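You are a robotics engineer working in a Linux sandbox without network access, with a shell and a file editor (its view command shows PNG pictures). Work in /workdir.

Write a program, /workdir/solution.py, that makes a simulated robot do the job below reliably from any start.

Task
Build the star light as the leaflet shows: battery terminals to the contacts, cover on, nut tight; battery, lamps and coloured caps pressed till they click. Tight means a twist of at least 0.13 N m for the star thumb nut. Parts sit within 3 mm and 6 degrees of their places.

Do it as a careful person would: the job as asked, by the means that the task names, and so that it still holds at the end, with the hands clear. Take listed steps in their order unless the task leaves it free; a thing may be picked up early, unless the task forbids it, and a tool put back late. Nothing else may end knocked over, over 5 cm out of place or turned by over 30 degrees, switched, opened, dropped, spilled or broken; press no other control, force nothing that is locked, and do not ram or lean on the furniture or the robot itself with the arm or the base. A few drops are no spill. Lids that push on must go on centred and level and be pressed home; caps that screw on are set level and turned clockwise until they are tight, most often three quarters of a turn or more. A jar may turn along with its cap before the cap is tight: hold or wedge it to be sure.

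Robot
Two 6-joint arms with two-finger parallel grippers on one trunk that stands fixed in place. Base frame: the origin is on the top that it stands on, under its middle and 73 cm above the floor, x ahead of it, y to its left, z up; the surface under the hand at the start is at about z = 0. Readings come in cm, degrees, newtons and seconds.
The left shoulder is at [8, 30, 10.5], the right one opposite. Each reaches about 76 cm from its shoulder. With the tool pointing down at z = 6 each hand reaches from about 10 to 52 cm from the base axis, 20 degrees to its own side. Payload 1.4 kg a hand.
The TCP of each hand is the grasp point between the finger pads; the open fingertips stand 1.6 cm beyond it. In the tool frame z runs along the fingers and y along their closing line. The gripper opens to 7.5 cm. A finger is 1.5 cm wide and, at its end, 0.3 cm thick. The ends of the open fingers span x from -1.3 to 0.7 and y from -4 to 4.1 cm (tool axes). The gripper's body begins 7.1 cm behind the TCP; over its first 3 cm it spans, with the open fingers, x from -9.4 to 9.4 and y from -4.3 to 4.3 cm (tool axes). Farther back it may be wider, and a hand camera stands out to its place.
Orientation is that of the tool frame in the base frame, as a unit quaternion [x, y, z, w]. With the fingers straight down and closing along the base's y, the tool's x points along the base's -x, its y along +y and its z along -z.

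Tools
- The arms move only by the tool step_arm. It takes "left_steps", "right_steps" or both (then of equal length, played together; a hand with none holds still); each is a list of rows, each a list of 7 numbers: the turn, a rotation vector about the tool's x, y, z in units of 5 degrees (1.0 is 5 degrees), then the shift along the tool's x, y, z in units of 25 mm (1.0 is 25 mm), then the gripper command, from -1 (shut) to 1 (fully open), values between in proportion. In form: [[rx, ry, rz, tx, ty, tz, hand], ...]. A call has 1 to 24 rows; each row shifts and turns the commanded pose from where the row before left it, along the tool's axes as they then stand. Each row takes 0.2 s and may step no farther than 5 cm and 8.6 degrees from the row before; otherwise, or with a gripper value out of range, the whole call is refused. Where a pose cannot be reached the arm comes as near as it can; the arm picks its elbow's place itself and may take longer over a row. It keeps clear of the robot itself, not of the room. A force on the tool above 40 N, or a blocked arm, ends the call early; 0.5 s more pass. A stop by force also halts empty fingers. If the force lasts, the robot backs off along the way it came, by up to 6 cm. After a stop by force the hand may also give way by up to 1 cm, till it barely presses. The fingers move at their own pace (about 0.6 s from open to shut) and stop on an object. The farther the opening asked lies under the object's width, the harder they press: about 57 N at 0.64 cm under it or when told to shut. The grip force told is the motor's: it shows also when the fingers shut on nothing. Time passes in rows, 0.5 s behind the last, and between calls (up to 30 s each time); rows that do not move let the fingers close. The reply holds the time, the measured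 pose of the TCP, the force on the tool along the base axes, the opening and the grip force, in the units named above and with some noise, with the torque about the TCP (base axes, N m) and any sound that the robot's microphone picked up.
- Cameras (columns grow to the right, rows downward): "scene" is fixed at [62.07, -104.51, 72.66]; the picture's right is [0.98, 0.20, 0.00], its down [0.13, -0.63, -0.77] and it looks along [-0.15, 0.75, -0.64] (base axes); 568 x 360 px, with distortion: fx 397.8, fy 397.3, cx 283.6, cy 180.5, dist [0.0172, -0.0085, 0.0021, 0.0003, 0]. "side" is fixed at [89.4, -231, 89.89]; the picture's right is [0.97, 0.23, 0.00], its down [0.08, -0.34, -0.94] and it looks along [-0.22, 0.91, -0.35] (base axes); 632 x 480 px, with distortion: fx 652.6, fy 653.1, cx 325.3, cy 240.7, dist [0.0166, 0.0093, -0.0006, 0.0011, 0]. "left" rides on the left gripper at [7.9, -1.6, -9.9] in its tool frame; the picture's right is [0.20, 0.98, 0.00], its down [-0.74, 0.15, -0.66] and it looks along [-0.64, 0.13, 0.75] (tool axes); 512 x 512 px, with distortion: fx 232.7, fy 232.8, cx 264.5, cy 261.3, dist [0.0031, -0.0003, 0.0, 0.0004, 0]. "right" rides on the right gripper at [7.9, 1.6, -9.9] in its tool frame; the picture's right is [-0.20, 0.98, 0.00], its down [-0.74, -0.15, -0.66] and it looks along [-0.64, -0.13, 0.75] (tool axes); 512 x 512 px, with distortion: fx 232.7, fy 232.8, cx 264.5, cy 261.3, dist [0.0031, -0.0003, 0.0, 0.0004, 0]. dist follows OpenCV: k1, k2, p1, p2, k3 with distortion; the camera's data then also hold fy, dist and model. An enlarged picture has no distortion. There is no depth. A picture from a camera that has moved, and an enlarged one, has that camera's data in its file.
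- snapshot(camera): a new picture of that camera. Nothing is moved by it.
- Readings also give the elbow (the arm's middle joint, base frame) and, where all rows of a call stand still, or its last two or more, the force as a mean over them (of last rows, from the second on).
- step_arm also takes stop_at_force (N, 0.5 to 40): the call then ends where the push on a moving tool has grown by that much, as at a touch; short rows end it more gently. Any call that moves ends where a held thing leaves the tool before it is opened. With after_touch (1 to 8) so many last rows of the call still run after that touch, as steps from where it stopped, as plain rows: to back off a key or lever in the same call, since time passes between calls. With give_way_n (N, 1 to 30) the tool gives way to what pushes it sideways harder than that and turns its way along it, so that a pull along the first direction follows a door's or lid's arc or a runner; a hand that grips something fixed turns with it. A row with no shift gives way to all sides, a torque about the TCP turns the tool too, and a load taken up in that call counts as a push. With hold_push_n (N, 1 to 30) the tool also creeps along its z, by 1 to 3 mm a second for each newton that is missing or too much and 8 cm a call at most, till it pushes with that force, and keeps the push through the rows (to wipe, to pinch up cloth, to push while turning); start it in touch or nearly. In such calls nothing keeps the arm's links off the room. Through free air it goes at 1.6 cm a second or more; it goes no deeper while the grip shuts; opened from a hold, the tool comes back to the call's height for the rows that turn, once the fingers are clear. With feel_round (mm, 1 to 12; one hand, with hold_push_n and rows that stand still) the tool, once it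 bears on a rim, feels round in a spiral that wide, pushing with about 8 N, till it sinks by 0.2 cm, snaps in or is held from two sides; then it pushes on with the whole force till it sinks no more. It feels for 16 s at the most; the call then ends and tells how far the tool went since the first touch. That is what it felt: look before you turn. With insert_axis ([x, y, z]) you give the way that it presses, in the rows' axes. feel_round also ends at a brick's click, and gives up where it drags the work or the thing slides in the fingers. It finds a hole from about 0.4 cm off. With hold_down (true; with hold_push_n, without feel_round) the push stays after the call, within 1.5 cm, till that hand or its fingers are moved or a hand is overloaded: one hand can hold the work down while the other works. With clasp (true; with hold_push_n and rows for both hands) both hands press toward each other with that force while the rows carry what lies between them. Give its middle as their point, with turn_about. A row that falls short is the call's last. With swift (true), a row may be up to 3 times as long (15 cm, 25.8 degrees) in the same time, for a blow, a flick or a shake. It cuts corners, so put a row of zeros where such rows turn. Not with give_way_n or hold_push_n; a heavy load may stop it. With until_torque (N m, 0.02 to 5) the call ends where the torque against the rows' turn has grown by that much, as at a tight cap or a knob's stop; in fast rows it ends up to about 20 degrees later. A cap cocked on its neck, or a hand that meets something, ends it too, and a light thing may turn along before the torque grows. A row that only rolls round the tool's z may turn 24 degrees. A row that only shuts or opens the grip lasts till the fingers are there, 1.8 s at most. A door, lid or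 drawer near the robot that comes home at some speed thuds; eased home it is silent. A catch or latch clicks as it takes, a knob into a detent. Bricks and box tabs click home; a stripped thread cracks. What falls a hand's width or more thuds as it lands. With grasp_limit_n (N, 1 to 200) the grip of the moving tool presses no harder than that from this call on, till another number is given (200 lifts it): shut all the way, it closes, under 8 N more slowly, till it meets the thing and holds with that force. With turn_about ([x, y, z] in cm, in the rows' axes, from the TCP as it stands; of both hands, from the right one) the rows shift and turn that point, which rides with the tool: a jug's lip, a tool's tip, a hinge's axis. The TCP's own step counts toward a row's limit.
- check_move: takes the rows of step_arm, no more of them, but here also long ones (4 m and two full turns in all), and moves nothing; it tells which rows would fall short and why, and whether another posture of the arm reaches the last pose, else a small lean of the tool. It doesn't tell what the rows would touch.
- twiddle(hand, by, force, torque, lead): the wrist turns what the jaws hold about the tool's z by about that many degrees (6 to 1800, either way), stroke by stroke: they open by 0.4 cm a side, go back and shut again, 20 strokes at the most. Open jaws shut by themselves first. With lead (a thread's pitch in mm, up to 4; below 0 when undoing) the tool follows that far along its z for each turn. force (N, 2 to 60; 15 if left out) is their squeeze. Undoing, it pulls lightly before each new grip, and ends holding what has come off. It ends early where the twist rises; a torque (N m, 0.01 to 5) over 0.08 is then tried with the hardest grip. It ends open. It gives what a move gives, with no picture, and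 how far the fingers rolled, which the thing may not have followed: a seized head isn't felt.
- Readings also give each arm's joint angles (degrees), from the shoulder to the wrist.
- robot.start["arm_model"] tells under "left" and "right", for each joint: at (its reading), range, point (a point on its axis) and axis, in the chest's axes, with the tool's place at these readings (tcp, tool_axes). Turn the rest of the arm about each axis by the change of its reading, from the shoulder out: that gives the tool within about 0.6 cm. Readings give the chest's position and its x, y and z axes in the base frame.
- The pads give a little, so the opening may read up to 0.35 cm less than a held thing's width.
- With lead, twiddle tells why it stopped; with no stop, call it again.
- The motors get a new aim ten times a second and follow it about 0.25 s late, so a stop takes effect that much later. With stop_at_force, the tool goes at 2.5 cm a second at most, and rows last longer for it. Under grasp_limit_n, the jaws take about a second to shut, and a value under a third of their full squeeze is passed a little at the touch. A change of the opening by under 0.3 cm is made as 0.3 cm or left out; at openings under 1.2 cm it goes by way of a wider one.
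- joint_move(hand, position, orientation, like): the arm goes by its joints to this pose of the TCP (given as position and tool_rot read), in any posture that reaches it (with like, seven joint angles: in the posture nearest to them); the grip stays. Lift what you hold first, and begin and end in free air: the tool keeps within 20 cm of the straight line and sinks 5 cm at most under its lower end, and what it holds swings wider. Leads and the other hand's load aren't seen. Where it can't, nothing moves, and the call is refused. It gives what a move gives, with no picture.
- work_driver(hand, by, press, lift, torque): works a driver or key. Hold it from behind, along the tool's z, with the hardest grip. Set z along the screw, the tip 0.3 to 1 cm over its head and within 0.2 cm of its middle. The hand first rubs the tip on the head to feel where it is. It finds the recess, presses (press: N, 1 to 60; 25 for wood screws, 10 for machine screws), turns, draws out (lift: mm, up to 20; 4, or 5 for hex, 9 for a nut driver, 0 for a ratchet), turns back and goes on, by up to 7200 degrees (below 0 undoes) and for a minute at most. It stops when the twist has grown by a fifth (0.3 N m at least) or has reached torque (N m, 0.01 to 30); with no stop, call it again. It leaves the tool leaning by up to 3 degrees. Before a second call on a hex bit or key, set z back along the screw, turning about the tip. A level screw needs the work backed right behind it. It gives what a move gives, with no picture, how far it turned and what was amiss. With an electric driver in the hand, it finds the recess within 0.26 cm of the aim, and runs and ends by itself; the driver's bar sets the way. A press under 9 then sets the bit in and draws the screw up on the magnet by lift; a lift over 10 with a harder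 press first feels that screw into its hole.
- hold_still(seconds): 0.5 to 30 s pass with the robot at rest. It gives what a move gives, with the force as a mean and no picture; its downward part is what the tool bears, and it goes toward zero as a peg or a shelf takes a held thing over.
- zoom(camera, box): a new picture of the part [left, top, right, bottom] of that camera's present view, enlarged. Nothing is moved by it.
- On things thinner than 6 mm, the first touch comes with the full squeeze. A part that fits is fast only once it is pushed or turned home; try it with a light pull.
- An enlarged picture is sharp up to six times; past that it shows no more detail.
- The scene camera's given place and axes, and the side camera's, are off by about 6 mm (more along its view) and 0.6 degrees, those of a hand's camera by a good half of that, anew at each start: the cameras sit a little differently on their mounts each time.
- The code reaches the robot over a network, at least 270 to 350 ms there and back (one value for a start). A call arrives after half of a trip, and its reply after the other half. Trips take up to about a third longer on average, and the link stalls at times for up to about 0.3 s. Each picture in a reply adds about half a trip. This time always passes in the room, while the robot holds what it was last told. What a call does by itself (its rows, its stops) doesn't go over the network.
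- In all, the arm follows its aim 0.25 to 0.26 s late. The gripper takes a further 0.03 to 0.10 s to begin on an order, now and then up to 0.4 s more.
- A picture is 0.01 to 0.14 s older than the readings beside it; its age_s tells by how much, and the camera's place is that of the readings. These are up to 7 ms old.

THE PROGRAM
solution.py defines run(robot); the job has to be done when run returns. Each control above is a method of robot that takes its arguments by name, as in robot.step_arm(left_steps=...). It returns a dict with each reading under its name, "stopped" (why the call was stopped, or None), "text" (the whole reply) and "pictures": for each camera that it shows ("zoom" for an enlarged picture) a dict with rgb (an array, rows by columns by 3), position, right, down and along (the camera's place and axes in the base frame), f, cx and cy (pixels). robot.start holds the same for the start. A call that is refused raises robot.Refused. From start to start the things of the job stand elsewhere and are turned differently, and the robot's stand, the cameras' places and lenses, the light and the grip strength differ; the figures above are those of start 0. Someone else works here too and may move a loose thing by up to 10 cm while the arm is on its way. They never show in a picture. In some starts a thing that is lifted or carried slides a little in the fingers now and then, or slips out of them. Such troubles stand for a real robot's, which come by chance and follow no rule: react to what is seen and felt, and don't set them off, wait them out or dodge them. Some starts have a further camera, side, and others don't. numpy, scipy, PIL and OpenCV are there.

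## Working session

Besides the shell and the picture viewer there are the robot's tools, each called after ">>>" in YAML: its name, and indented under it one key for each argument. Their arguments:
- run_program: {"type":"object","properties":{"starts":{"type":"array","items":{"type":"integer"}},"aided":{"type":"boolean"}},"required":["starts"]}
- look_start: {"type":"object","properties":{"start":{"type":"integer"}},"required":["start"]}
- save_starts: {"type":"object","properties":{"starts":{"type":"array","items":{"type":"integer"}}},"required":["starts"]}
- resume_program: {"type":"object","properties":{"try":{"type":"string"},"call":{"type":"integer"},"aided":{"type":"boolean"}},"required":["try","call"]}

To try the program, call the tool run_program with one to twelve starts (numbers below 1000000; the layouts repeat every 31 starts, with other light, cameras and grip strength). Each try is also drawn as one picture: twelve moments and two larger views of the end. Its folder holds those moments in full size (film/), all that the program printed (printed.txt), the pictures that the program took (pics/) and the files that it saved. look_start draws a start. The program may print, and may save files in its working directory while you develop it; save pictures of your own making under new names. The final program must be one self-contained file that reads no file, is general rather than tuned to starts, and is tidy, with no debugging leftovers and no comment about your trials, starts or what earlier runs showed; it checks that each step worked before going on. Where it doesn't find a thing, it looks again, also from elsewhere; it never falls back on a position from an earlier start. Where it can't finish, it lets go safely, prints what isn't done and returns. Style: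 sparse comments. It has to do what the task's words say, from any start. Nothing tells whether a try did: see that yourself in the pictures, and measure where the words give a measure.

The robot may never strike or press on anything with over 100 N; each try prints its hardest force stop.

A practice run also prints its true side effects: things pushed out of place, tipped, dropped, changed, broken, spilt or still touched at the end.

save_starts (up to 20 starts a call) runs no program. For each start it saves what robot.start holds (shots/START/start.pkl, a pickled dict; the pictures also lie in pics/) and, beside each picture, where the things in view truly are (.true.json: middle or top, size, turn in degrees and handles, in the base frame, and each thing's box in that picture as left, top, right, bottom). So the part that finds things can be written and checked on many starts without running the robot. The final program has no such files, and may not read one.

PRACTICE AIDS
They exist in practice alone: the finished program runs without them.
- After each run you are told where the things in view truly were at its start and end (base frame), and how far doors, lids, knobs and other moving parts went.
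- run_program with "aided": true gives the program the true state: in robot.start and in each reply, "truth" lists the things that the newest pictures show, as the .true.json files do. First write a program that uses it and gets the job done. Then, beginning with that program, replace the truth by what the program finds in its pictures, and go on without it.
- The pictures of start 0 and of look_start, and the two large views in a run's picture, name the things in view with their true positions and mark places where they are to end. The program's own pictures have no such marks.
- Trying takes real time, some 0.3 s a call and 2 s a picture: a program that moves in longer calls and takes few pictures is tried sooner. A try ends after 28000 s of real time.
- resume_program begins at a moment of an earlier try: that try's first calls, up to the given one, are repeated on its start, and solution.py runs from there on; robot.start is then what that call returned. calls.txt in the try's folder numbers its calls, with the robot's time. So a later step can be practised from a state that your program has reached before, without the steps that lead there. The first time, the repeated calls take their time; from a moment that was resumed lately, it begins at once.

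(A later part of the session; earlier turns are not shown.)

```bash
cd /workdir; python3 build.py; cp dev/wrap_full.py solution.py; cat src/f_parts.py src/g_bench.py src/h_plan.py
```

```text
# ------------------------------------------------------------------- parts

# A way to lie: the part's turn, the turnings-over it then needs, and the lean from which it still falls to lie so.
Rest = namedtuple("Rest", "axis angle turns lean", defaults=(0, 0))


class Kind:
    """A sort of part: shape, main colours, ways to lie, the force to hold it with and points to pinch it at."""

    def __init__(self, name, solids, colours, rests, squeeze, spine=(0 * Z,), is_round=True):
        self.name, self.shape, self.colours, self.is_round = name, Body(solids), colours, is_round
        self.rests, self.squeeze, self.spine = [Rest(*rest) for rest in rests], squeeze, np.array(spine)
        self.spins = pose(rot(Z, np.arange(0, 360, 10))) if is_round else np.eye(4)[None]
        self.skin = np.vstack([skin(solid.points, 0.5) for solid in solids])
        self.radius = norm(self.shape.points).max()
        self.grips, self.widths, self.grip_costs = np.zeros((0, 4, 4)), np.zeros(0), np.zeros(0)

    def add_grips(self, closings, depths, heights=(None,), cost=0.0):
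        """Tool poses, in the part's frame, that close along a direction.

        The pads meet it `depth` beyond the TCP, at a height on its z or else where it is widest.
        """
        for closing, (i, height), (j, depth) in itertools.product(closings, enumerate(heights), enumerate(depths)):
            extent = self.shape.points @ closing
            touched = [self.shape.points[np.abs(extent - end) < 0.02].mean(0) for end in (extent.min(), extent.max())]
            middle = np.mean(touched, 0) if height is None else height * Z
            angles = np.r_[0:360:15, 130, 140, 220, 230] if cost == 0 else np.r_[0:360:15]
            angles = angles[:1] if self.is_round and abs(closing[2]) > 0.99 else angles
            frame = swing(Y, closing) if closing[1] > -0.99 else rot(Z, 180)
            self.grips = np.vstack([self.grips, pose(frame @ rot(Y, angles), middle) @ shift(z=-depth)])
            self.widths = np.r_[self.widths, np.full(len(angles), np.ptp(extent))]
            self.grip_costs = np.r_[self.grip_costs, np.full(len(angles), cost + 0.4 * i + 0.8 * j)]
        return self

    def add_places(self, points, tip, hover, entry, inside):
        """Its places on the star and the point of it that leads.

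        Then heights over a place: to line up at, where it may first meet a rim, and under which it has gone in.
        """
        self.places, self.tip = [shift(*point) for point in points], np.array(tip, float)
        self.hover, self.entry, self.inside = hover, entry, inside
        return self

    def lying(self, R, xy, ground):
        """The pose in which the part, turned so, comes to bear on the ground."""
        points = self.skin @ R.T + (*xy, 0)
        return pose(R, (*xy, (lookup(ground, points) - points[:, 2]).max()))

    def yaws(self, rest, step):
        return [0] if self.is_round and rest.angle % 180 == 0 else range(0, 360, step)

    def layings(self, xy, ground, step):
        """Ways to lay it down, the best first: a cost, the pose to let go in and the pose it comes to rest in."""
        ways = [(12 * rest.turns + (3 + abs(lean) / 15) * (lean != 0), rest, lean)
                for rest in self.rests for lean in {0, rest.lean / 2, -rest.lean / 2, rest.lean, -rest.lean}]
        for cost, rest, lean in sorted(ways, key=lambda way: way[0]):
            for yaw in self.yaws(rest._replace(angle=rest.angle + lean), step):
                yield cost, *(self.lying(rot(Z, yaw) @ rot(rest.axis, rest.angle + a), xy, ground) for a in (lean, 0))

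    def tools(self, P, grips):
        """Tool poses for some grips on the part at the pose P: a row for each, a round part spun about its axis."""
        level = np.arctan2(P[2, 1], P[2, 0]) / DEG if self.is_round and abs(P[2, 2]) < 0.97 else 0.0
        return P @ pose(rot(Z, level)) @ self.spins @ grips[:, None]

    def faces(self, closing):
        """For closing directions in the part's frame, the nearest ones along which pads lie flat on it."""
        if self.is_round:
            return np.stack([unit(closing * (1, 1, 0)), np.where(closing < 0, -1, 1) * Z], -2)
        return np.where(closing < 0, -1, 1)[..., None] * np.eye(3)

    def width(self, closing):
        return np.ptp(closing @ self.shape.points.T, axis=-1)

    def settled(self, in_hand, width):
        """The part's pose in the tool's frame once the fingers have closed to this width and turned it to suit."""
        faces = self.faces(in_hand[1, :3])
        face = faces[np.argmin(np.abs(self.width(faces) - 0.1 - width) + angle_between(faces, in_hand[1, :3]) / 60)]
        if abs(self.width(face) - 0.1 - width) > 0.25:
            return in_hand
        return pose(swing(in_hand[:3, :3] @ face, Y) @ in_hand[:3, :3], in_hand[:3, 3])


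def askew(directions, axes, angle):
    return [rot(axis, sign * angle) @ d for d in directions for axis in axes for sign in (1, -1)]


LAMP = (Kind("lamp", lamp_solids(), [COLLAR, CREAM], [(Y, 90), (Y, 0, 0.5)], 32,
             np.outer((0, 0.6, -0.6, 1.1, -1.1), Z))
        .add_grips([Y], [1.15, 1.35], [0.1]).add_grips([Z, -Z], [1.1, 1.3], cost=4)
        .add_grips(askew([Y], [X], 15), [1.15], [0], 4)
        .add_places([(*polar(SOCKET_RING, a), SOCKET_TOP + 0.51) for a in SOCKETS.values()], -1.4 * Z, 2.2, 1.1, 0.7))
NUT = (Kind("nut", nut_solids(), [BRASS, (245, 230, 125), (140, 100, 30)], [(Y, 0, 0, 40), (Y, 90, 0, 14)], 25)
       .add_grips([Y], [1.15, 1.4]).add_grips([Z, -Z], [0.8], cost=3)
       .add_places([(STUD_X, 0, FLOOR + 3.0)], -0.7 * Z, 2.1, 1.0, 0.7))
BATTERY = (Kind("battery", battery_solids(), [NAVY, (100, 145, 190)],
                [(X, 0, 0, 44), (X, 90, 1, 20), (X, -90, 1, 20), (Y, 90, 1.2), (X, 180, 2)], 35,
                np.outer((0, -1, 1.4), X), False)
           .add_grips([Y, -Y], [1.75, 1.9], [0]).add_grips([X, -X, Z, -Z], [1.2], cost=2)
           .add_places([(-0.93, 0, FLOOR + 0.86)], -0.8 * Z, 1.7, 0.6, 0.33))
COVER = (Kind("cover", cover_solids(), [TEAL],
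              [(X, 0, 0, 50), (X, 90, 1), (X, -90, 1), (Y, 90, 1), (Y, -90, 1), (X, 180, 2)], 25,
              np.outer((0, -2, 2), X), False)
         .add_grips([Y, -Y], [1.3, 1.8]).add_grips([Z, -Z], [0.5], cost=2)
         .add_places([(0, 0, FLOOR + 1.15)], (STUD_X, 0, 1), 3.7, 1.1, 0.45))
CAPS = {name: Kind(f"{name} cap", cap_solids(colour), [colour], [(Y, 90, 0, 30), (Y, 0), (Y, 180, 1), (Y, 147, 9)], 20,
                   np.outer((-0.4, 0.7, -1.2, -1.9), Z))
        .add_grips([Y], [0.5, 1.1], [0.1, -0.7, -1.4]).add_grips([Z, -Z], [-0.4], cost=5)
        .add_grips(askew([Y], [X], 15), [0.7], [-0.4], 4)
        .add_places([(*polar(SOCKET_RING, SOCKETS[name]), FLOOR + 2.26)], -2.2 * Z, 3.8, 1.3, 0.8)
        for name, colour in CAP_COLOURS.items()}


class Part:
    def __init__(self, kind):
        self.kind, self.body, self.in_hand, self.last_seen = kind, None, None, None
        self.place, self.fitted, self.searched = None, False, False
        self.failures = self.tries = self.strokes = self.times_laid = self.times_moved = 0
        self.bad_grips = []

    def put(self, T):
        self.body, self.last_seen, self.searched = self.kind.shape.at(T), T[:3, 3], False


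def terrain(ground, xy, radius):
    """The usual height under a disc, and the way downhill if there is a step in it."""
    a = np.arange(40) * 2.4
    around = radius * np.sqrt(np.arange(40) / 39)[:, None] * np.c_[np.cos(a), np.sin(a)]
    heights = lookup(ground, xy + around)
    downhill = unit(np.r_[(heights.mean() - heights) @ around, 0]) if np.ptp(heights) > 0.3 else None
    return float(np.median(heights)), downhill


def is_level(ground, kind, T):
    return terrain(ground, T[:2, 3], kind.radius)[1] is None


def markings(body, view, others):
    """For a part's inner rim and hole, as far as they face the camera: share of the outline, and how clear they are."""
    places, normals, contrast, origin = outline(body, view, others, 3)
    for marked in (origin[:, 0] == k for k in (1, 2)):
        if marked.sum() > 3:
            response = edge_response(view, view.project(places[marked]), normals[marked], contrast[marked], 3, 1)
            yield marked.mean(), nearest_edges(response, 3)[1].mean()


def right_way_round(T, view):
    """The nut's pose, reversed if need be: only on its underside a countersink's edge runs round the hole."""
    facing = unit(view.T[:3, 3] - T[:3, 3]) @ T[:3, 2]
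    if abs(facing) < 0.3 or view.scale(T[:3, 3]) < 30:
        return T
    middles = grid(*[np.linspace(-0.2, 0.2, 27)] * 2, [0.7 * np.sign(facing)]).T[:, None]
    light = np.log(8 + view.rgb[..., :2].mean(-1))
    circles = [np.float32(view.project(apply(T, middles + lathe([(r, 0)])))) for r in np.linspace(0.29, 0.42, 4)]
    inside, edge, outside = np.abs(np.diff([cv2.remap(light, c, None, cv2.INTER_LINEAR) for c in circles], axis=0))
    share = np.clip((edge - np.maximum(inside, outside)) / 0.07, 0, 1).mean(1).max()
    return T @ pose(rot(X, 180)) if (share > 0.53 if facing > 0 else share < 0.42) else T


def rated(fit, kind, views, others):
    """Gives a fit its merit. Only their markings tell which way round a cap, the cover or the nut lies."""
    if kind is NUT and views:
        fit.T = right_way_round(fit.T, views[0].whole)
    body = kind.shape.at(fit.T)
    agreement = np.mean([likeness(body, view, others)[1] for view in views] or 0)
    support = crispness(body, views[0], others) ** 2 if kind is LAMP and views else fit.support
    fit.kind, fit.merit = kind, (support * agreement) ** 0.5
    for share, clear in markings(body, views[0], others) if views and kind in (COVER, *CAPS.values()) else ():
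        fit.merit += 0.25 * (clear - 0.55) if kind is COVER else share * max(clear - 0.2, 0)
    return fit


def refit(kind, T, views, others, ground, reaches=(12, 6, 4, 3), spread=0.5, turn=12.0, scale=22, height=0.04):
    """Fits a part that lies on the ground near the pose T."""
    views = [crop for view in views if (crop := view.crop(T[:3, 3], 2 * kind.radius + 5, scale))]
    height, lean = (height, 0.7) if is_level(ground, kind, T) else (0.2, min(turn, 10.0))
    fit = Fit(kind.shape.at(T), views, others, [spread, spread, height, lean, lean, turn],
              reaches=reaches, slack=0.06, step=4, shaded=kind is LAMP)
    return rated(fit, kind, views, others)


def identify(kind, view, point, others, ground):
    """The best of all ways in which a part may lie where the view shows its middle, or that of its main colour."""
    scale, pixel, fits = 31 / kind.radius ** 0.8, view.project(point), []
    level, downhill = terrain(ground, point[:2], kind.radius + 0.3)
    leans = [np.eye(3)] if downhill is None else rot(np.cross(Z, downhill), np.array([0, 20, 48]))
    spots = [0 * Z] + {LAMP: [0.9 * Z], BATTERY: [0.9 * X]}.get(kind, [])
    for rest, lean, spot in itertools.product(kind.rests, leans, spots):
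        for yaw in kind.yaws(rest, 30):
            R = lean @ rot(Z, yaw) @ rot(rest.axis, rest.angle)
            low, seen = level - (kind.skin @ R[2]).min(), R @ spot
            T = kind.lying(R, (view.onto(pixel, low + seen[2])[0] - seen)[:2], ground)
            beside_wall = T[2, 3] > low + 1.5
            T[:3, 3] = view.onto(pixel, (low if beside_wall else min(T[2, 3], low + 0.5)) + seen[2])[0] - seen
            fits.append(refit(kind, T, [view], others, ground, (20, 10, 5, 3), 0.25 * kind.radius + 0.2, 15, scale))
    fits.sort(key=lambda fit: -fit.merit)
    return max((refit(kind, fit.T, [view], others, ground, (10, 5, 4, 3), 0.2, 6, 1.5 * scale) for fit in fits[:6]),
               key=lambda fit: fit.merit)


def between_fingers(kind, start, view, others):
    """Fits a held part near the pose `start`; a big slip is believed only where it shows clearly."""
    pads = view.hand[0].T @ pose(rot(Y, -36), PADS)

    def fitted(T, reaches, sigma, scale):
        crop = view.crop(T[:3, 3], 2 * kind.radius + 4, scale / kind.radius ** 0.7)
        fit = Fit(kind.shape.at(T), [crop], others, sigma, pads, reaches, step=4, shaded=kind is LAMP)
        return rated(fit, kind, [crop], others)

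    firm = np.array([0.25, 0.06, 0.04 * kind.radius ** 0.5, 0.6, 1, 0.6])
    fit = fitted(start, (20, 10, 6, 4, 3), firm, 50)
    log('in hand', kind.name, round(fit.merit, 2), round(fit.support, 2), fit.move, 'at', (inv(view.hand[0].T) @ fit.T)[:3, 3])  #DBG
    if fit.merit < 0.6 and kind is not LAMP:
        turns = [pads @ pose(rot(axis, angle)) @ inv(pads) @ start for axis in (X, Y, Z) for angle in (-25, 25)]
        slipped = max((fitted(T, (24, 12, 6, 4, 3), [0.5, 0.1, 0.3, 7, 15, 7], 35) for T in [start] + turns),
                      key=lambda fit: fit.merit)
        slipped = fitted(slipped.T, (6, 4, 3), 2 * firm, 50)
        log('   or', round(slipped.merit, 2), round(slipped.support, 2), untwist(inv(pads) @ slipped.T @ inv(start) @ pads))  #DBG
        fit = slipped if slipped.merit > max(fit.merit + 0.17, 0.45) else fit
    if kind in CAPS.values():
        over = fitted(fit.T @ pose(rot(X, 180), -0.8 * Z), (16, 8, 4, 3), [0.5, 0.1, 0.5, 7, 10, 7], 35)
        log('   over', round(over.merit, 2))  #DBG
        fit = over if over.merit > max(fit.merit + 0.04, 0.6) else fit
    return fit


def candidates(view, kinds, others, ground):
    """Patches of the parts' colours that nothing known accounts for: kind and place, likeliest first."""
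    eye, coarse = view.T[:3, 3], grid(*(np.arange(1.5, n, 4) for n in view.size[::-1])).T[:, ::-1]
    expected = cast([KEEP_OUT] + others + view.hand, eye, view.rays(coarse))[1]

    def where(*colours):
        mask = np.any([(expected == colour).all(1) for colour in colours], 0).reshape(-1, (view.size[0] + 2) // 4)
        return cv2.resize(mask.astype(np.uint8), tuple(view.size), interpolation=cv2.INTER_NEAREST)

    def grown(mask):
        return cv2.dilate(mask, np.ones((7, 7))).astype(bool)

    smooth = cv2.GaussianBlur(view.rgb, (0, 0), 1)
    tones, table, found = tone(smooth), where(MAT, WOOD, WHITE, GREY, SLATE, TEAL) & ~grown(where(GOLD)), []
    as_ground = np.min([misfit(tones, colour, 0.7, 1.2) for colour in (MAT, WOOD, (165, 135, 85), BLACK, WHITE)], 0)
    as_ground = np.where(grown(where(TEAL)), np.minimum(as_ground, misfit(tones, TEAL, 0.7, 1.4)), as_ground)
    for kind in kinds:
        off = np.min([misfit(tones, colour, 0.85, 1.3) for colour in kind.colours], 0)
        if kind is LAMP:
            palest = smooth.min(-1)
            pale = cv2.morphologyEx(palest, cv2.MORPH_TOPHAT, np.ones((31, 31)))
            beside_dark = cv2.erode(smooth[..., 0], np.ones((21, 21))) < 175
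            mask = (pale > 25) & (palest > 140) & (off < 0.04) & beside_dark & ~grown(where(WHITE, GREY))
            yellow = (smooth[..., 0] + smooth[..., 1]) / 2 - smooth[..., 2]
            on_star = where(WHITE, GREY).astype(bool)
            if on_star.any():
                mask |= on_star & (yellow > np.median(yellow[on_star]) + 16) & (off < 0.04)
            off = 0.1 - pale / 1000
        else:
            mask = off < np.minimum(as_ground, 0.08)
        mask = cv2.morphologyEx(mask.astype(np.uint8) & table, cv2.MORPH_OPEN, np.ones((3, 3)))
        count, labels, stats, middles = cv2.connectedComponentsWithStats(mask)
        for k in range(1, count):
            _, behind, depth = cast(others, eye, ray := view.rays(middles[k:k + 1]))
            level = eye[2] + ray[0, 2] * depth[0] if (behind == TEAL).all() else BOARD_TOP
            point = view.onto(middles[k], level + kind.radius / 2)[0]
            size = np.log(stats[k, cv2.CC_STAT_AREA] / view.scale(point) ** 2 / (1.3 * kind.radius ** 2))
            longest = stats[k, 2:4].max() / view.scale(point)
            if size > -1.8 and longest < 4 * kind.radius and view.scale(point) > 3.5 and lookup(ground, point) < 6:
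                found.append((abs(size) + 30 * off[labels == k].mean() + 3 * (kind is LAMP), kind, point))
    return [entry[1:] for entry in sorted(found, key=lambda entry: entry[0])]
# --------------------------------------------------------- moving and looking

def wrist_turns(azimuth, tilts, sides, rolls):
    """Tool orientations as the wrist makes them: tilted outwards, sideways, and rolled."""
    tilt, side, roll = grid(tilts, sides, rolls)
    return rot(Z, azimuth) @ rot(Y, 180 - tilt) @ rot(X, side) @ rot(Z, roll)


def effort(q, other):
    return (np.abs(q - other) * (1.5, 1.5, 1, 1, 1, 0.8)).max(-1)


class Bench:
    """The working arm and what it knows of the table."""

    def __init__(self, robot):
        self.robot, self.arm = robot, Arm(robot, "right")
        self.parts = [Part(kind) for kind in (BATTERY, COVER, NUT, *[LAMP] * 5, *CAPS.values())]
        self.star, self.star_lost, self.ground = STAR, False, np.zeros(CELLS, np.float32)
        self.sag, self.empty_spots, self.trail, self.perches = 0.0, [], [], []
        self.held = self.calibration = self.lookouts = self.stand = None

    def bodies(self, without=None):
        return [part.body for part in self.parts if part.body and part is not without and part is not self.held]

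    def scenery(self, without=None):
        return [self.star, BOARD, self.stand] + self.bodies(without)

    def space(self, without=None):
        return Space(self.ground, self.bodies(without))

    def azimuth(self, point):
        return heading(point - apply(inv(self.arm.kit), self.arm.base))

    def clear(self, q, space, margin):
        """Which of these postures keep the margin, with the load, from all that stands about."""
        arm, good = self.arm, self.arm.leeway(q) > -2.5
        T, gap = arm.tool(q[good]), max(arm.opening, arm.width)
        free = (np.minimum(*space.hand_rooms(T, gap, 0, margin)) > margin) & arm.admits(q[good], gap)
        free &= space.link_room(arm.links(q[good])) > 0
        if self.held:
            free &= space.room(apply(T @ self.held.in_hand, self.held.kind.skin), margin) > margin
        good[good] = free
        return good

    def route(self, start, goal):
        """Up, across and down, as low as is safe."""
        space, up, down = self.space(), self.arm.raised(start, 18), self.arm.raised(goal, 18)

        def across(a, b):
            return np.linspace(a, b, int(effort(a, b) / 1.5) + 2)

        for margin in (1.5, 0.6):
            first = [int(self.clear(path, space, margin).argmax()) for path in (up, down)]
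            for extra in (0, 3, 6, 10, 16, 24, 36):
                a, b = up[:first[0] + extra + 1], down[:first[1] + extra + 1]
                if self.clear(middle := across(a[-1], b[-1]), space, margin).all():
                    return np.vstack([a, middle, b[::-1]])
            for via in self.perches[np.argsort(effort(self.perches, up[-1]) + effort(self.perches, down[-1]))[:40]]:
                if self.clear(middle := np.vstack([across(up[-1], via), across(via, down[-1])]), space, margin).all():
                    return np.vstack([up, middle, down[::-1]])
        return None

    def travel(self, T):
        """Takes a free way to a pose; out of a corner it first goes back along the way it came."""
        arm, back = self.arm, np.array([self.arm.q, *self.trail[::-1]])
        for n in sorted({0, min(1, len(self.trail)), len(self.trail) // 2, len(self.trail)}):
            if (path := self.route(arm.tool(back[n]), T)) is not None:
                self.trail = []
                if stopped := arm.follow(np.vstack([back[1:n], path])):
                    raise Trouble(f"stopped on the way: {stopped}")
                self.trail = path
                return
        raise Trouble("no free way")

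    def viewpoints(self, target, distances, steep=50):
        """Free postures from which the hand's camera has the target above the fingers."""
        arm = self.arm
        R = wrist_turns(self.azimuth(target), range(0, 61, 15), range(-48, 49, 16), range(-105, 106, 30))
        ray = arm.mount[:3, :3] @ unit((0, -0.35, 1))
        R = R[(R @ ray)[:, 2] < -np.sin(steep * DEG)]
        q = arm.joints(np.vstack([pose(R, target - R @ (arm.mount[:3, 3] + d * ray)) for d in distances]))
        q = q[arm.leeway(q) > 3]
        return q[self.clear(q, self.space(), 3.0)]

    def in_sight(self, q, points):
        """For each posture and point, the pixels to a cm at which the camera sees it, or 0."""
        local = apply(inv(self.arm.tool(q) @ self.arm.mount), points)
        u, v = (local[..., k] / np.maximum(local[..., 2], 1e-3) for k in (0, 1))
        free = (np.abs(u) < 0.95) & (v > -1) & (v < -0.15) & (local[..., 2] > 5)
        return free * self.robot.start["pictures"][self.arm.side]["f"] / np.maximum(norm(local), 1)

    def park_other_arm(self):
        """Its fingers may start against something light, which a quick lift would fling away."""
        arm = Arm(self.robot, "left")
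        arm.follow(arm.raised(arm.T, 4.5), 0.25)
        lifted = arm.raised(arm.T, 6.5)
        arm.follow(np.vstack([lifted, np.linspace(lifted[-1], (40, 0, 80, 70, 90, 0), 30)]))

    def first_sight_of_kit(self):
        """The kit's rough pose, from a fixed camera or else from the hand's."""
        arm, fixed = self.arm, [name for name in ("scene", "side") if name in self.robot.start["pictures"]]
        T, support = find_kit(View(self.robot.start["pictures"]["scene"]))
        if support > 0.45:
            return T
        arm.follow(arm.raised(arm.T, 11))
        for q in ((-65, -10, 85, 75, 90, 0), (-20, -10, 70, 80, 50, 100), (15, 0, 65, 80, 50, 100)):
            arm.follow(np.linspace(arm.q, q, 30))
            for name in fixed + [arm.side]:
                T, support = find_kit(View(self.robot.snapshot(camera=name)["pictures"][name]))
                if support > 0.45:
                    return T
        raise Trouble("the star was not found")

    def lay_ground(self):
        self.ground[:], self.stand = 0, STAND.at(inv(self.arm.kit))
        for body in (self.star, BOARD, KEEP_OUT, self.stand):
            stamp(self.ground, body)

    def calibrate(self):
        arm = self.arm
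        self.calibration = Calibration(arm, self.first_sight_of_kit())
        self.lay_ground()
        choices = self.perches = self.viewpoints(FLOOR * Z, (27, 34), steep=48)
        taken = []
        for _ in range(min(12, len(choices))):
            novelty = np.min([norm(choices - q) for q in taken], 0) if taken else 0
            q = choices[np.argmax(novelty - 0.6 * effort(choices, arm.q))]
            self.travel(arm.tool(q))
            taken.append(q)
            self.calibration.add(arm.snapshot())
            if len(self.calibration.sights) >= 6:
                return self.lay_ground()
        raise Trouble("the star was not seen well enough")
# ---------------------------------------------------------------- planning

# Room left beside the part and round the fingers, and what a tight fit costs.
CLEARANCES = ((1.6, 0.6, 0.0), (1.0, 0.4, 1.0), (0.7, 0.2, 3.0), (0.45, 0.0, 7.0))
STAGES = [(-19, -5), (19, -5), (-22, -10), (22, -10), (0, -12), (-25, -3), (26, -3), (-22, 3), (23, 3), (-28, -9),
          (-16, -2), (16, -2), (0, -22), (-8, -21), (8, -21), (16, -21)]


def from_above(T):
    return (T[..., 2, 2] < -0.4) & (np.abs(T[..., 2, 1]) < 0.66)


Grip = namedtuple("Grip", "cost T opening width direct")


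class Choice:
    """For each row of tool poses: the best of them, its cost and the opening it allows.

    `dislike` gives an added cost for postures.
    """

    def __init__(self, arm, space, T, widths, wanted=True, dislike=None):
        cost, extra = np.full(T.shape[:2], np.inf), np.zeros(T.shape[:2])
        at = np.argwhere(from_above(T) & np.reshape(wanted, (-1, 1)))
        q = arm.joints(T[tuple(at.T)])
        leeway = arm.leeway(q)
        at, q, leeway = (a[leeway > 1.5] for a in (at, q, leeway))
        at, q, leeway = (a[space.link_room(arm.links(q)) > 0] for a in (at, q, leeway))
        poses = T[tuple(at.T)]
        base = 6 * np.abs(poses[:, 2, 1]) + 1.5 * (1 + poses[:, 2, 2]) + (np.maximum(18 - leeway, 0) / 9) ** 2
        base += dislike(q) if dislike else effort(q, arm.q) / 300
        for opening, margin, price in CLEARANCES[::-1]:
            body_room, finger_room = space.hand_rooms(poses, widths[at[:, 0]], opening, margin)
            free = (body_room > 0.1) & (finger_room > 0.1) & (widths[at[:, 0]] + opening < FULL_OPEN + 0.3)
            free[free] = arm.admits(q[free], widths[at[free, 0]] + opening)
            at, q, poses, base = at[free], q[free], poses[free], base[free]
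            cost[tuple(at.T)], extra[tuple(at.T)] = base + price + 3 * np.maximum(0.9 - body_room[free], 0), opening
        best = np.arange(len(T)), cost.argmin(1)
        self.cost, self.T, self.widths = cost[best], T[best], widths
        self.opening = np.minimum(widths + extra[best], FULL_OPEN)

    def best(self, more=0.0):
        k = np.argmin(cost := self.cost + more)
        return k, Grip(cost[k], self.T[k], self.opening[k], self.widths[k], False)


def odd_grip(arm, space, kind, P, azimuth, dislike):
    """The best of many less tidy grips, for a part that is hard to get at: askew, or with the very fingertips."""
    R = wrist_turns(azimuth, range(-12, 66, 3), range(-48, 49, 8), range(-112, 113, 7))
    R = R[from_above(R)]
    closing = R[:, :, 1] @ P[:3, :3]
    extent, askance = closing @ kind.shape.points.T, angle_between(kind.faces(closing), closing[:, None]).min(1)
    half_height, best = np.ptp(kind.shape.points @ P[2, :3]) / 2, Grip(np.inf, None, 0, 0, False)
    for (i, rise), (j, point) in itertools.product(enumerate((-0.3, 0, 0.17, 0.33)), enumerate(kind.spine)):
        across = (extent.max(1) + extent.min(1)) / 2 - closing @ point
        tips = apply(P, point) + rise * half_height * Z + across[:, None] * R[:, :, 1]
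        price = 8 + askance / 5 + i * (i + 1) / 1.5 + (5 * norm(point) if kind is LAMP else 0.4 * j)
        T = pose(R, tips - R @ TIPS)[:, None]
        choice = Choice(arm, space, T, np.ptp(extent, axis=1), price < best.cost, dislike)
        best = min(best, choice.best(price)[1], key=lambda grip: grip.cost)
    return best
```

```bash
cd /workdir; cat src/i_find.py src/j_handle.py
```

```text
# ----------------------------------------------------------- finding parts

SPOTS = np.c_[grid(np.arange(-52, 55, 3), np.arange(-33, 24, 3)).T, np.ones(36 * 19)]
SURE = 0.36


class Finder(Bench):
    """Keeps track of where the loose parts lie."""

    def loose(self):
        return [part for part in self.parts if part.body and part.place is None and part is not self.held]

    def missing(self):
        return [part for part in self.parts if not part.body and part is not self.held]

    def close_up(self, kind, point):
        return self.arm.zoom(point, 2 * kind.radius + 5)

    def support(self, point, part=None):
        """The heights that a part with its middle at this point rests on: the ground's, or another part's."""
        heights = self.space(part).heights
        return heights if lookup(self.ground, point) < lookup(heights, point) < point[2] else self.ground

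    def recognise(self, kind, view, point):
        return identify(kind, view, point, self.scenery(), self.support(point))

    def confirm(self, part):
        """Takes a close look at a part where it was last seen; forgets it if it is gone.

        From a flat angle the look can't follow a big move, but shows how wrong the arm is about the table's height.
        """
        kind, others, T, ground = part.kind, self.scenery(part), part.body.T, self.support(part.body.p, part)
        view = self.close_up(kind, part.body.p)
        flat, scale = view.steepness(part.body.p) < 0.6, 40 / kind.radius ** 0.8
        stayed = refit(kind, T, [view], others, ground, (16, 8, 4, 3), 0.2, 2.5, scale, 0.25 if flat else 0.04)
        moved = stayed if stayed.merit > 0.75 else identify(kind, view, part.body.p, others, ground)
        fit, part.body = moved if moved.merit > max(stayed.merit + 0.08, SURE - 0.04) else stayed, None
        log('confirm', kind.name, round(stayed.merit, 2), round(moved.merit, 2), untwist(inv(T) @ fit.T), fit.T[:3, 3], fit.T[2, :3]); dump(view, 'confirm', [kind.shape.at(fit.T)], others, start=T, kind=kind.name)  #DBG
        jumped = norm(fit.T[:3, 3] - T[:3, 3]) > 1.2 or angle_between(fit.T[:3, 2], T[:3, 2]) > 25
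        if fit.merit < 0.22 or flat and jumped and fit is not stayed:
            return False
        seen = refit(kind, fit.T, [view], others, ground, (6, 4, 3), 0.1, 2, 1.4 * scale).T
        self.sag = seen[2, 3] - T[2, 3] if flat and fit is stayed else 0.0
        part.put(shift(z=-self.sag) @ seen)
        return True

    def examine(self, view, focus=None):
        """Checks the known parts against a picture, and looks closely at what may be a missing or moved one."""
        seen = []
        for part in self.loose():
            others = self.scenery(part)
            near = view.scale(part.body.p) > 5.5 and view.steepness(part.body.p) > 0.4
            if near and likeness(part.body, view, others)[0] > 0.75:
                ground = self.support(part.body.p, part)
                fit = refit(part.kind, part.body.T, [view], others, ground, (10, 5, 3), 0.3, 8, 14)
                if fit.merit > SURE - 0.06 and norm(fit.T[:3, 3] - part.body.p) < 0.7 or self.confirm(part):
                    seen.append(part)
        found, tried = candidates(view, {part.kind for part in self.parts}, self.scenery(), self.ground), []
        for kind, point in found:
            wanted = any(part.kind is kind for part in self.missing()) or focus is not None and norm(point - focus) < 9
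            known = any(norm((point - part.body.p)[:2]) < part.kind.radius for part in self.parts
                        if part.body and (part.kind is kind or not part.fitted and part.kind is not COVER))
            if not wanted or known or view.steepness(point) < 0.4 or any(norm(point - other) < 1 for other in tried):
                continue
            if self.recognise(kind, view, point).merit < 0.2:
                continue
            tried.append(point)
            close = self.close_up(kind, point)
            fit = max((self.recognise(rival, close, place) for rival, place in found if norm(place - point) < 2.5),
                      key=lambda fit: fit.merit)
            unseen = [part for part in self.missing() + self.loose() if part.kind is fit.kind and part not in seen]
            log('cand', kind.name, point, fit.kind.name, round(fit.merit, 2), len(unseen))  #DBG
            doubt = 0.025 * sum(norm((point - spot)[:2]) < 1.5 for spot in self.empty_spots)
            if unseen and fit.merit > SURE + doubt + 0.05 * (fit.kind is not LAMP):
                part = min(unseen, key=lambda part: norm(part.body.p - point) if part.body else 0)
                if not part.body or fit.merit > 0.55:
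                    part.put(fit.T)
                    seen.append(part)
                    dump(close, 'found', [part.body], self.scenery(part))  #DBG

    def survey(self, enough, looks=16):
        """Looks round, from ever new places, until `enough` holds."""
        arm, times = self.arm, np.zeros(len(SPOTS))
        if self.lookouts is None:
            targets = [np.array([x, y, 1]) for x in (-34, -22, 0, 22, 36) for y in (-16, -4, 8, 16)]
            self.lookouts = np.vstack([self.viewpoints(target, (22, 27, 33), 42) for target in targets])
        choices = self.lookouts[::len(self.lookouts) // 1500 + 1]
        sight = np.clip((self.in_sight(choices, SPOTS) - 5) / 2, 0, 1)
        steep = unit(apply(arm.tool(choices), arm.mount[:3, 3])[:, None] - SPOTS)[..., 2]
        sight *= np.clip((steep - 0.45) / 0.35, 0, 1)
        for _ in range(looks):
            if enough():
                return
            worth = sum(self.whereabouts(part) for part in self.missing()) * 0.25 ** times
            k = np.argmax(sight @ worth / (150 + effort(choices, arm.q)))
            self.travel(arm.tool(choices[k]))
            view = arm.snapshot()
            if self.star is STAR:
                self.calibration.add(view, self.bodies())
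            log('survey', choices[k], [p.kind.name for p in self.missing()])  #DBG
            self.examine(view)
            times += sight[k]
            sight[effort(choices, choices[k]) < 20] = 0

    @staticmethod
    def whereabouts(part):
        """How likely a missing part is to lie at each spot: first of all near where it was last seen."""
        off_mat = norm(np.maximum(np.abs(SPOTS[:, :2] - (0, 1)) - (34, 16), 0))
        weight = np.where(np.abs(SPOTS[:, 0]) > 15, 1, 0.15) / (1 + (off_mat / 8) ** 3)
        if part.last_seen is not None:
            weight = 0.4 * part.searched * weight + 1 / (1 + (norm((SPOTS - part.last_seen)[:, :2]) / 9) ** 4)
        return weight / weight.sum()
# ---------------------------------------------------------- handling parts

# The step by which a part is held short of its place, the opening of fingers that hold nothing, a shove's length.
SHORT, EMPTY, SHOVE = shift(z=0.3), 0.7, 5


class Handler(Finder):
    """Takes parts up, turns them over and sets them down."""

    def final_grips(self, kind):
        """The grips in which a part can be fitted."""
        down = kind.grips[:, 2, 2]
        return (kind.grip_costs < 1.9) & (down < (-0.999 if kind in (BATTERY, COVER, NUT) else -0.5))

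    def free_places(self, kind):
        return [place for place in kind.places if not any(part.place is place for part in self.parts)]

    def goal(self, place):
        """A pose just short of a place: the fingers have to be free that far."""
        return SHORT @ self.star.T @ place

    def grips_at(self, kind, P, space, wanted=True, dislike=None):
        return Choice(self.arm, space, kind.tools(P, kind.grips), kind.widths, wanted, dislike)

    def cost_to_fit(self, kind, space):
        return np.min([self.grips_at(kind, self.goal(place), space, self.final_grips(kind)).cost
                       for place in self.free_places(kind)], 0)

    def stages(self, part, space):
        """Free places to set a part down on, the roomiest first."""
        spots = np.array(STAGES, float)
        level = lookup(self.ground, spots)
        room = [sum(space.room(np.r_[spot, z][None], radius) > -0.2 for radius in (2.6, 3.6, 5, 7))
                for spot, z in zip(spots, level)]
        way = norm(spots - part.last_seen[:2])
        order = np.argsort(way / 20 + np.arange(len(spots)) / 10 + (level < 0.5) - room)
        return [spots[k] for k in order if room[k] >= 2]

    def onward(self, kind, P, space, direct):
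        """What it costs to fit a part that has been laid down at the pose P."""
        return min((self.grips_at(kind, P, space, np.isfinite(direct)).cost + kind.grip_costs + direct).min(), 15)

    def plan(self, part, space, chosen=None):
        """The best grip on a part; one that was chosen before is not given up lightly."""
        arm, kind, P = self.arm, part.kind, part.body.T

        def dislike(q):
            failed = sum(4 * (effort(q, bad) < 22) for bad in part.bad_grips)
            if chosen is None:
                return failed + effort(q, arm.q) / 100
            return failed + np.minimum(effort(q, arm.joints(chosen, True)) / 5, 4)

        here, direct = self.grips_at(kind, P, space, True, dislike), self.cost_to_fit(kind, space)
        bare, detour, regrip = Space(self.ground, []), np.full(len(direct), np.inf), np.inf
        for price, release, laid in kind.layings(STAGES[-1], self.ground, 90):
            price += 6 + 3 * part.times_laid
            if price > (here.cost + kind.grip_costs + np.minimum(direct, detour)).min():
                break
            price += self.onward(kind, laid, bare, direct)
            there = self.grips_at(kind, SHORT @ release, bare, np.isfinite(here.cost))
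            to_lay = np.where(from_above(kind.tools(release, kind.grips)).any(1), np.minimum(there.cost, 10) / 2, 30)
            detour, regrip = np.minimum(detour, price + to_lay), min(regrip, price)
        k, grip = here.best(kind.grip_costs + np.minimum(direct, detour))
        if grip.cost > regrip + 10 and not here.cost.min() < 6:
            odd = odd_grip(arm, space, kind, P, self.azimuth(P[:3, 3]), dislike)
            if odd.cost + regrip < grip.cost:
                return odd._replace(cost=odd.cost + regrip)
        return grip._replace(direct=direct[k] <= detour[k])

    def above(self, T, height):
        return self.arm.tool(self.arm.raised(T, height, self.arm.way_up(T))[-1])

    def lower(self, T, point, heights=(2.2, 1.1, 0.5), within=0.07):
        """Comes down on a pose in steps, each of which corrects what the soft joints left."""
        arm, up = self.arm, self.arm.way_up(T)
        for height in heights:
            if arm.aim(self.above(T, height), point, stop_at_force=15):
                return False
            log('  lower', height, arm.miss(T, point), untwist(inv(T) @ arm.T)[3:], arm.reading('ft_force'))  #DBG
        for _ in range(3):
            if norm(np.cross(arm.miss(T, point), up)) < within:
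                break
            arm.aim(self.above(T, heights[-1]), point, stop_at_force=15)
            log('  lower+', arm.miss(T, point), untwist(inv(T) @ arm.T)[3:])  #DBG
        return True

    def lift(self, height):
        T = self.arm.T
        return self.arm.follow(self.arm.raised(T, height, self.arm.way_up(T)), 2)

    def pick(self, part, grip):
        """Looks at a part again from just above it and takes it up; tells whether it can be fitted in that grip."""
        arm, kind, change = self.arm, part.kind, np.full(6, np.inf)
        try:
            for _ in range(5):
                arm.opening = min(grip.opening + 1.5, FULL_OPEN)
                if norm(change[:3]) > 1.5 or norm(change[3:]) > 15:
                    self.travel(self.above(grip.T, max(6.8 - grip.T[2, 3] - 1.6 * grip.T[2, 2], 4)))
                if norm(change[:3]) < 2 and norm(change[3:]) < 45:
                    break
                before, grip = grip, self.reconsider(part, grip)
                change = untwist(inv(before.T) @ grip.T)
                log('plan', kind.name, round(grip.cost, 1), 'open', round(grip.opening, 2), 'width', round(grip.width, 2), grip.direct, 'tool z', grip.T[:3, 2], 'y', grip.T[:3, 1], change)  #DBG
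            else:
                raise Trouble(f"no settled grip on the {kind.name}")
            self.grasp(part, grip, shift(z=self.sag), kind.squeeze, deep=kind is LAMP and not grip.direct)
        except Trouble:
            part.bad_grips.append(arm.joints(grip.T, True))
            raise
        part.body, part.bad_grips = None, []
        self.lift(4)
        return grip.direct

    def reconsider(self, part, grip):
        """The grip to take after a new look at the part and its neighbours."""
        last = part.body.p
        self.examine(self.arm.snapshot(), last)
        if not part.body or not self.confirm(part):
            raise Trouble(f"the {part.kind.name} has moved")
        if np.isfinite((new := self.plan(part, self.space(part), grip.T)).cost):
            return new
        if norm(part.body.p - last) > 0.5:
            raise Trouble(f"no grip on the {part.kind.name}")
        return grip._replace(T=shift(*(part.body.p - last)) @ grip.T)

    def grasp(self, part, grip, error, squeeze, deep=False):
        """Comes down round a part from just above it and closes the fingers; `error` is what the last look showed.

        For a deep grip the fingertips feel for the ground, close in, and feel for it again.
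        """
        arm, kind, T, P = self.arm, part.kind, error @ grip.T, error @ part.body.T
        arm.opening = grip.opening
        for _ in range(3 if self.lower(T, PADS) else 0):
            if arm.aim(T, PADS, stop_at_force=12) or arm.miss(T, PADS)[2] < 0.12:
                break
        log('  at grip', arm.miss(T, PADS), untwist(inv(T) @ arm.T)[3:], arm.reading('ft_force'))  #DBG
        if arm.miss(T, PADS)[2] > 0.4:
            raise Trouble(f"the fingers did not get down to the {kind.name}")
        if deep:
            arm.push(3)
            log('  deep', arm.miss(T, PADS), arm.reading('ft_force'))  #DBG
            if grip.opening > grip.width + 0.8:
                arm.set_opening(grip.width + 0.4)
                arm.push(3)
                log('  deep', arm.miss(T, PADS), arm.reading('ft_force'))  #DBG
            P = shift(z=on_fingers(arm.T, BLADE, grip.width)[:, 2].min() - 0.15 - apply(P, kind.skin)[:, 2].min()) @ P
        arm.set_opening(0, grasp_limit_n=squeeze)
        part.in_hand = kind.settled(inv(arm.T) @ P, arm.width)
        part.in_hand[1, 3] = (inv(T) @ P)[1, 3]
        log('  closed', arm.width, round(grip.width, 2), arm.reading('grasp_force'), arm.miss(T, PADS))  #DBG
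        if arm.width < EMPTY and part.place is None:
            self.empty_spots.append(part.body.p)
            part.body = None
        if not 1.0 < arm.width < grip.width + 0.5:
            raise Trouble(f"the {kind.name} was not gripped")
        self.held, part.tries = part, 0

    def draw_nearer(self, part):
        """Lays the side of a finger on a far-off part and pulls it nearer; tells whether there was a way to."""
        arm, azimuth = self.arm, self.azimuth(part.body.p)
        outwards, arm.opening = rot(Z, azimuth) @ X, 0
        R = wrist_turns(azimuth, (67, 70, 73, 76), (0, -10, 10), (90, -90))

        def touches():
            axis, points = part.body.T[:3, 2] * (1, 1, 0), part.body.points @ part.body.T[:3, :3].T
            away = unit(axis * (axis @ outwards)) if abs(axis @ outwards) > 0.6 else outwards
            top = points[points[:, 2] > points[:, 2].max() - 0.1]
            end = part.body.p + (top @ away).max() * away + (top[:, 2].max() + 0.8) * Z
            return np.vstack([pose(R, end + beyond * outwards - R @ TIPS) for beyond in (1.8, 1.2, 0.6, 0)]), away

        q = arm.joints(touches()[0])
        if not (free := self.clear(q, self.space(part), 0.6) & (arm.leeway(q) > 2)).any():
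            return False
        self.travel(shift(z=3) @ touches()[0][free.argmax()])
        if self.confirm(part):
            T, away = touches()
            T = shift(z=self.sag) @ T[free.argmax()]
            for height in (1.5, 0):
                arm.aim(shift(z=height) @ T, TIPS, stop_at_force=15)
                log('  over', arm.miss(T, TIPS), arm.reading('ft_force'), arm.q, free.argmax())  #DBG
            arm.push(3)
            log('  touch', arm.miss(T, TIPS), arm.reading('ft_force'), arm.q)  #DBG
            arm.push(3, 10, -4.8 * away)
            log('  drawn', arm.miss(T, TIPS), arm.reading('ft_force'), arm.q)  #DBG
            arm.go(shift(z=4) @ arm.T)
            part.body = None
        return True

    def best_shove(self, part):
        """Where the shut fingertips start behind a part, and which way they push it, to leave it easy to grip."""
        arm, space, points = self.arm, self.space(part), apply(part.body.T, part.kind.skin)
        R = wrist_turns(self.azimuth(part.body.p), range(-12, 49, 12), range(-40, 41, 10), range(-105, 106, 15))
        least, best, with_part = np.inf, None, self.space()
        for way in rot(Z, np.arange(0, 360, 15)) @ X:
            start = np.r_[points[(points @ way).argmin(), :2], points[:, 2].min() + 0.45] - way
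            T = pose(R, start - R @ TIPS)
            for step in range(SHOVE + 1):
                q = arm.joints(shift(*step * way) @ T)
                T = T[self.clear(q, space if step else with_part, 0.1) & (arm.leeway(q) > 4)]
            if len(T):
                flat = np.abs(T[:, :3, 1] @ way) - T[:, 2, 2] / 2
                there = self.grips_at(part.kind, shift(*(SHOVE - 1) * way) @ part.body.T, space)
                if (cost := min((there.cost + part.kind.grip_costs).min(), 30) - 10 * flat.max()) < least:
                    least, best = cost, (T[flat.argmax()], way)
        log('shove', part.kind.name, round(least, 1), best and (best[1], best[0][:3, 2], best[0][:3, 1]))  #DBG
        return best

    def shove(self, part):
        """Pushes a part out of a spot where the fingers can't get round it; tells whether there was a way to."""
        arm = self.arm
        arm.set_opening(0)
        if not (best := self.best_shove(part)):
            return False
        self.travel(self.above(best[0], 5))
        if self.confirm(part) and (best := self.best_shove(part)):
            T, way = shift(z=self.sag) @ best[0], best[1]
            self.travel(self.above(T, 4))
            part.body, part.bad_grips = None, []
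            if self.lower(T, TIPS, (2.2, 1, 0), 0.2):
                arm.go(shift(*SHOVE * way) @ T, 0.5, stop_at_force=12)
                log('  shoved', arm.miss(T, TIPS), arm.reading('ft_force'))  #DBG
            self.lift(5)
        return True

    def check_grip(self):
        if self.arm.width < EMPTY:
            raise Trouble(f"the {self.held.kind.name} slipped out")

    def look_in_hand(self):
        self.check_grip()
        part = self.held
        view = self.close_up(part.kind, apply(self.arm.T, part.in_hand[:3, 3]))
        tool = view.hand[0].T
        fit = between_fingers(part.kind, tool @ part.in_hand, view, self.scenery())
        dump(view, 'hand', [part.kind.shape.at(fit.T)], self.scenery(), start=tool @ part.in_hand, kind=part.kind.name)  #DBG
        if fit.support > 0.22:
            part.in_hand = inv(tool) @ fit.T

    def holding_at(self, P, space, dislike=None):
        """The best way to hold the held part at the pose P."""
        T = self.held.kind.tools(P, inv(self.held.in_hand)[None])
        return Choice(self.arm, space, T, np.array([self.arm.width]), True, dislike).best()[1]

    def set_down(self):
        """Lays the held part where the next grip on it is a good one."""
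        self.check_grip()
        arm, part, space = self.arm, self.held, self.space()
        kind, direct, least, best = part.kind, self.cost_to_fit(part.kind, space), np.inf, None
        for rank, spot in enumerate(self.stages(part, space)[:6]):
            as_held = [kind.lying(rot(Z, yaw) @ rot(X, 180) @ part.in_hand[:3, :3], spot, self.ground)
                       for yaw in range(0, 360, 40)]
            anyhow = ((45 + 10 * drop, shift(z=drop) @ P, P) for drop in (0, 0.6) for P in as_held)
            for price, release, P in itertools.chain(kind.layings(spot, self.ground, 20), anyhow):
                if price >= least:
                    break
                grip = self.holding_at(SHORT @ release, space)
                cost = price + rank / 2 + grip.cost
                if cost < least and (cost := cost + self.onward(kind, P, space, direct)) < least:
                    least, best = cost, (grip, P)
            if least < 7 + 3 * rank:
                break
        if not best:
            raise Trouble(f"no place to set the {kind.name} down")
        grip, P = best
        log('set down', kind.name, round(least, 1), P[:3, 3], P[2, :3], grip.T[:3, 2], (grip.T @ part.in_hand)[2, :3])  #DBG
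        T = inv(SHORT) @ grip.T
        self.travel(self.above(T, 2.5))
        self.lower(T, part.in_hand[:3, 3], (1.0,), 0.5)
        arm.aim(T, part.in_hand[:3, 3], stop_at_force=8)
        self.check_grip()
        part.put(P)
        part.times_laid += 1
        self.let_go(grip.opening)

    def let_go(self, opening):
        self.arm.set_opening(min(opening, FULL_OPEN))
        self.held = None
        self.lift(4.5)
```

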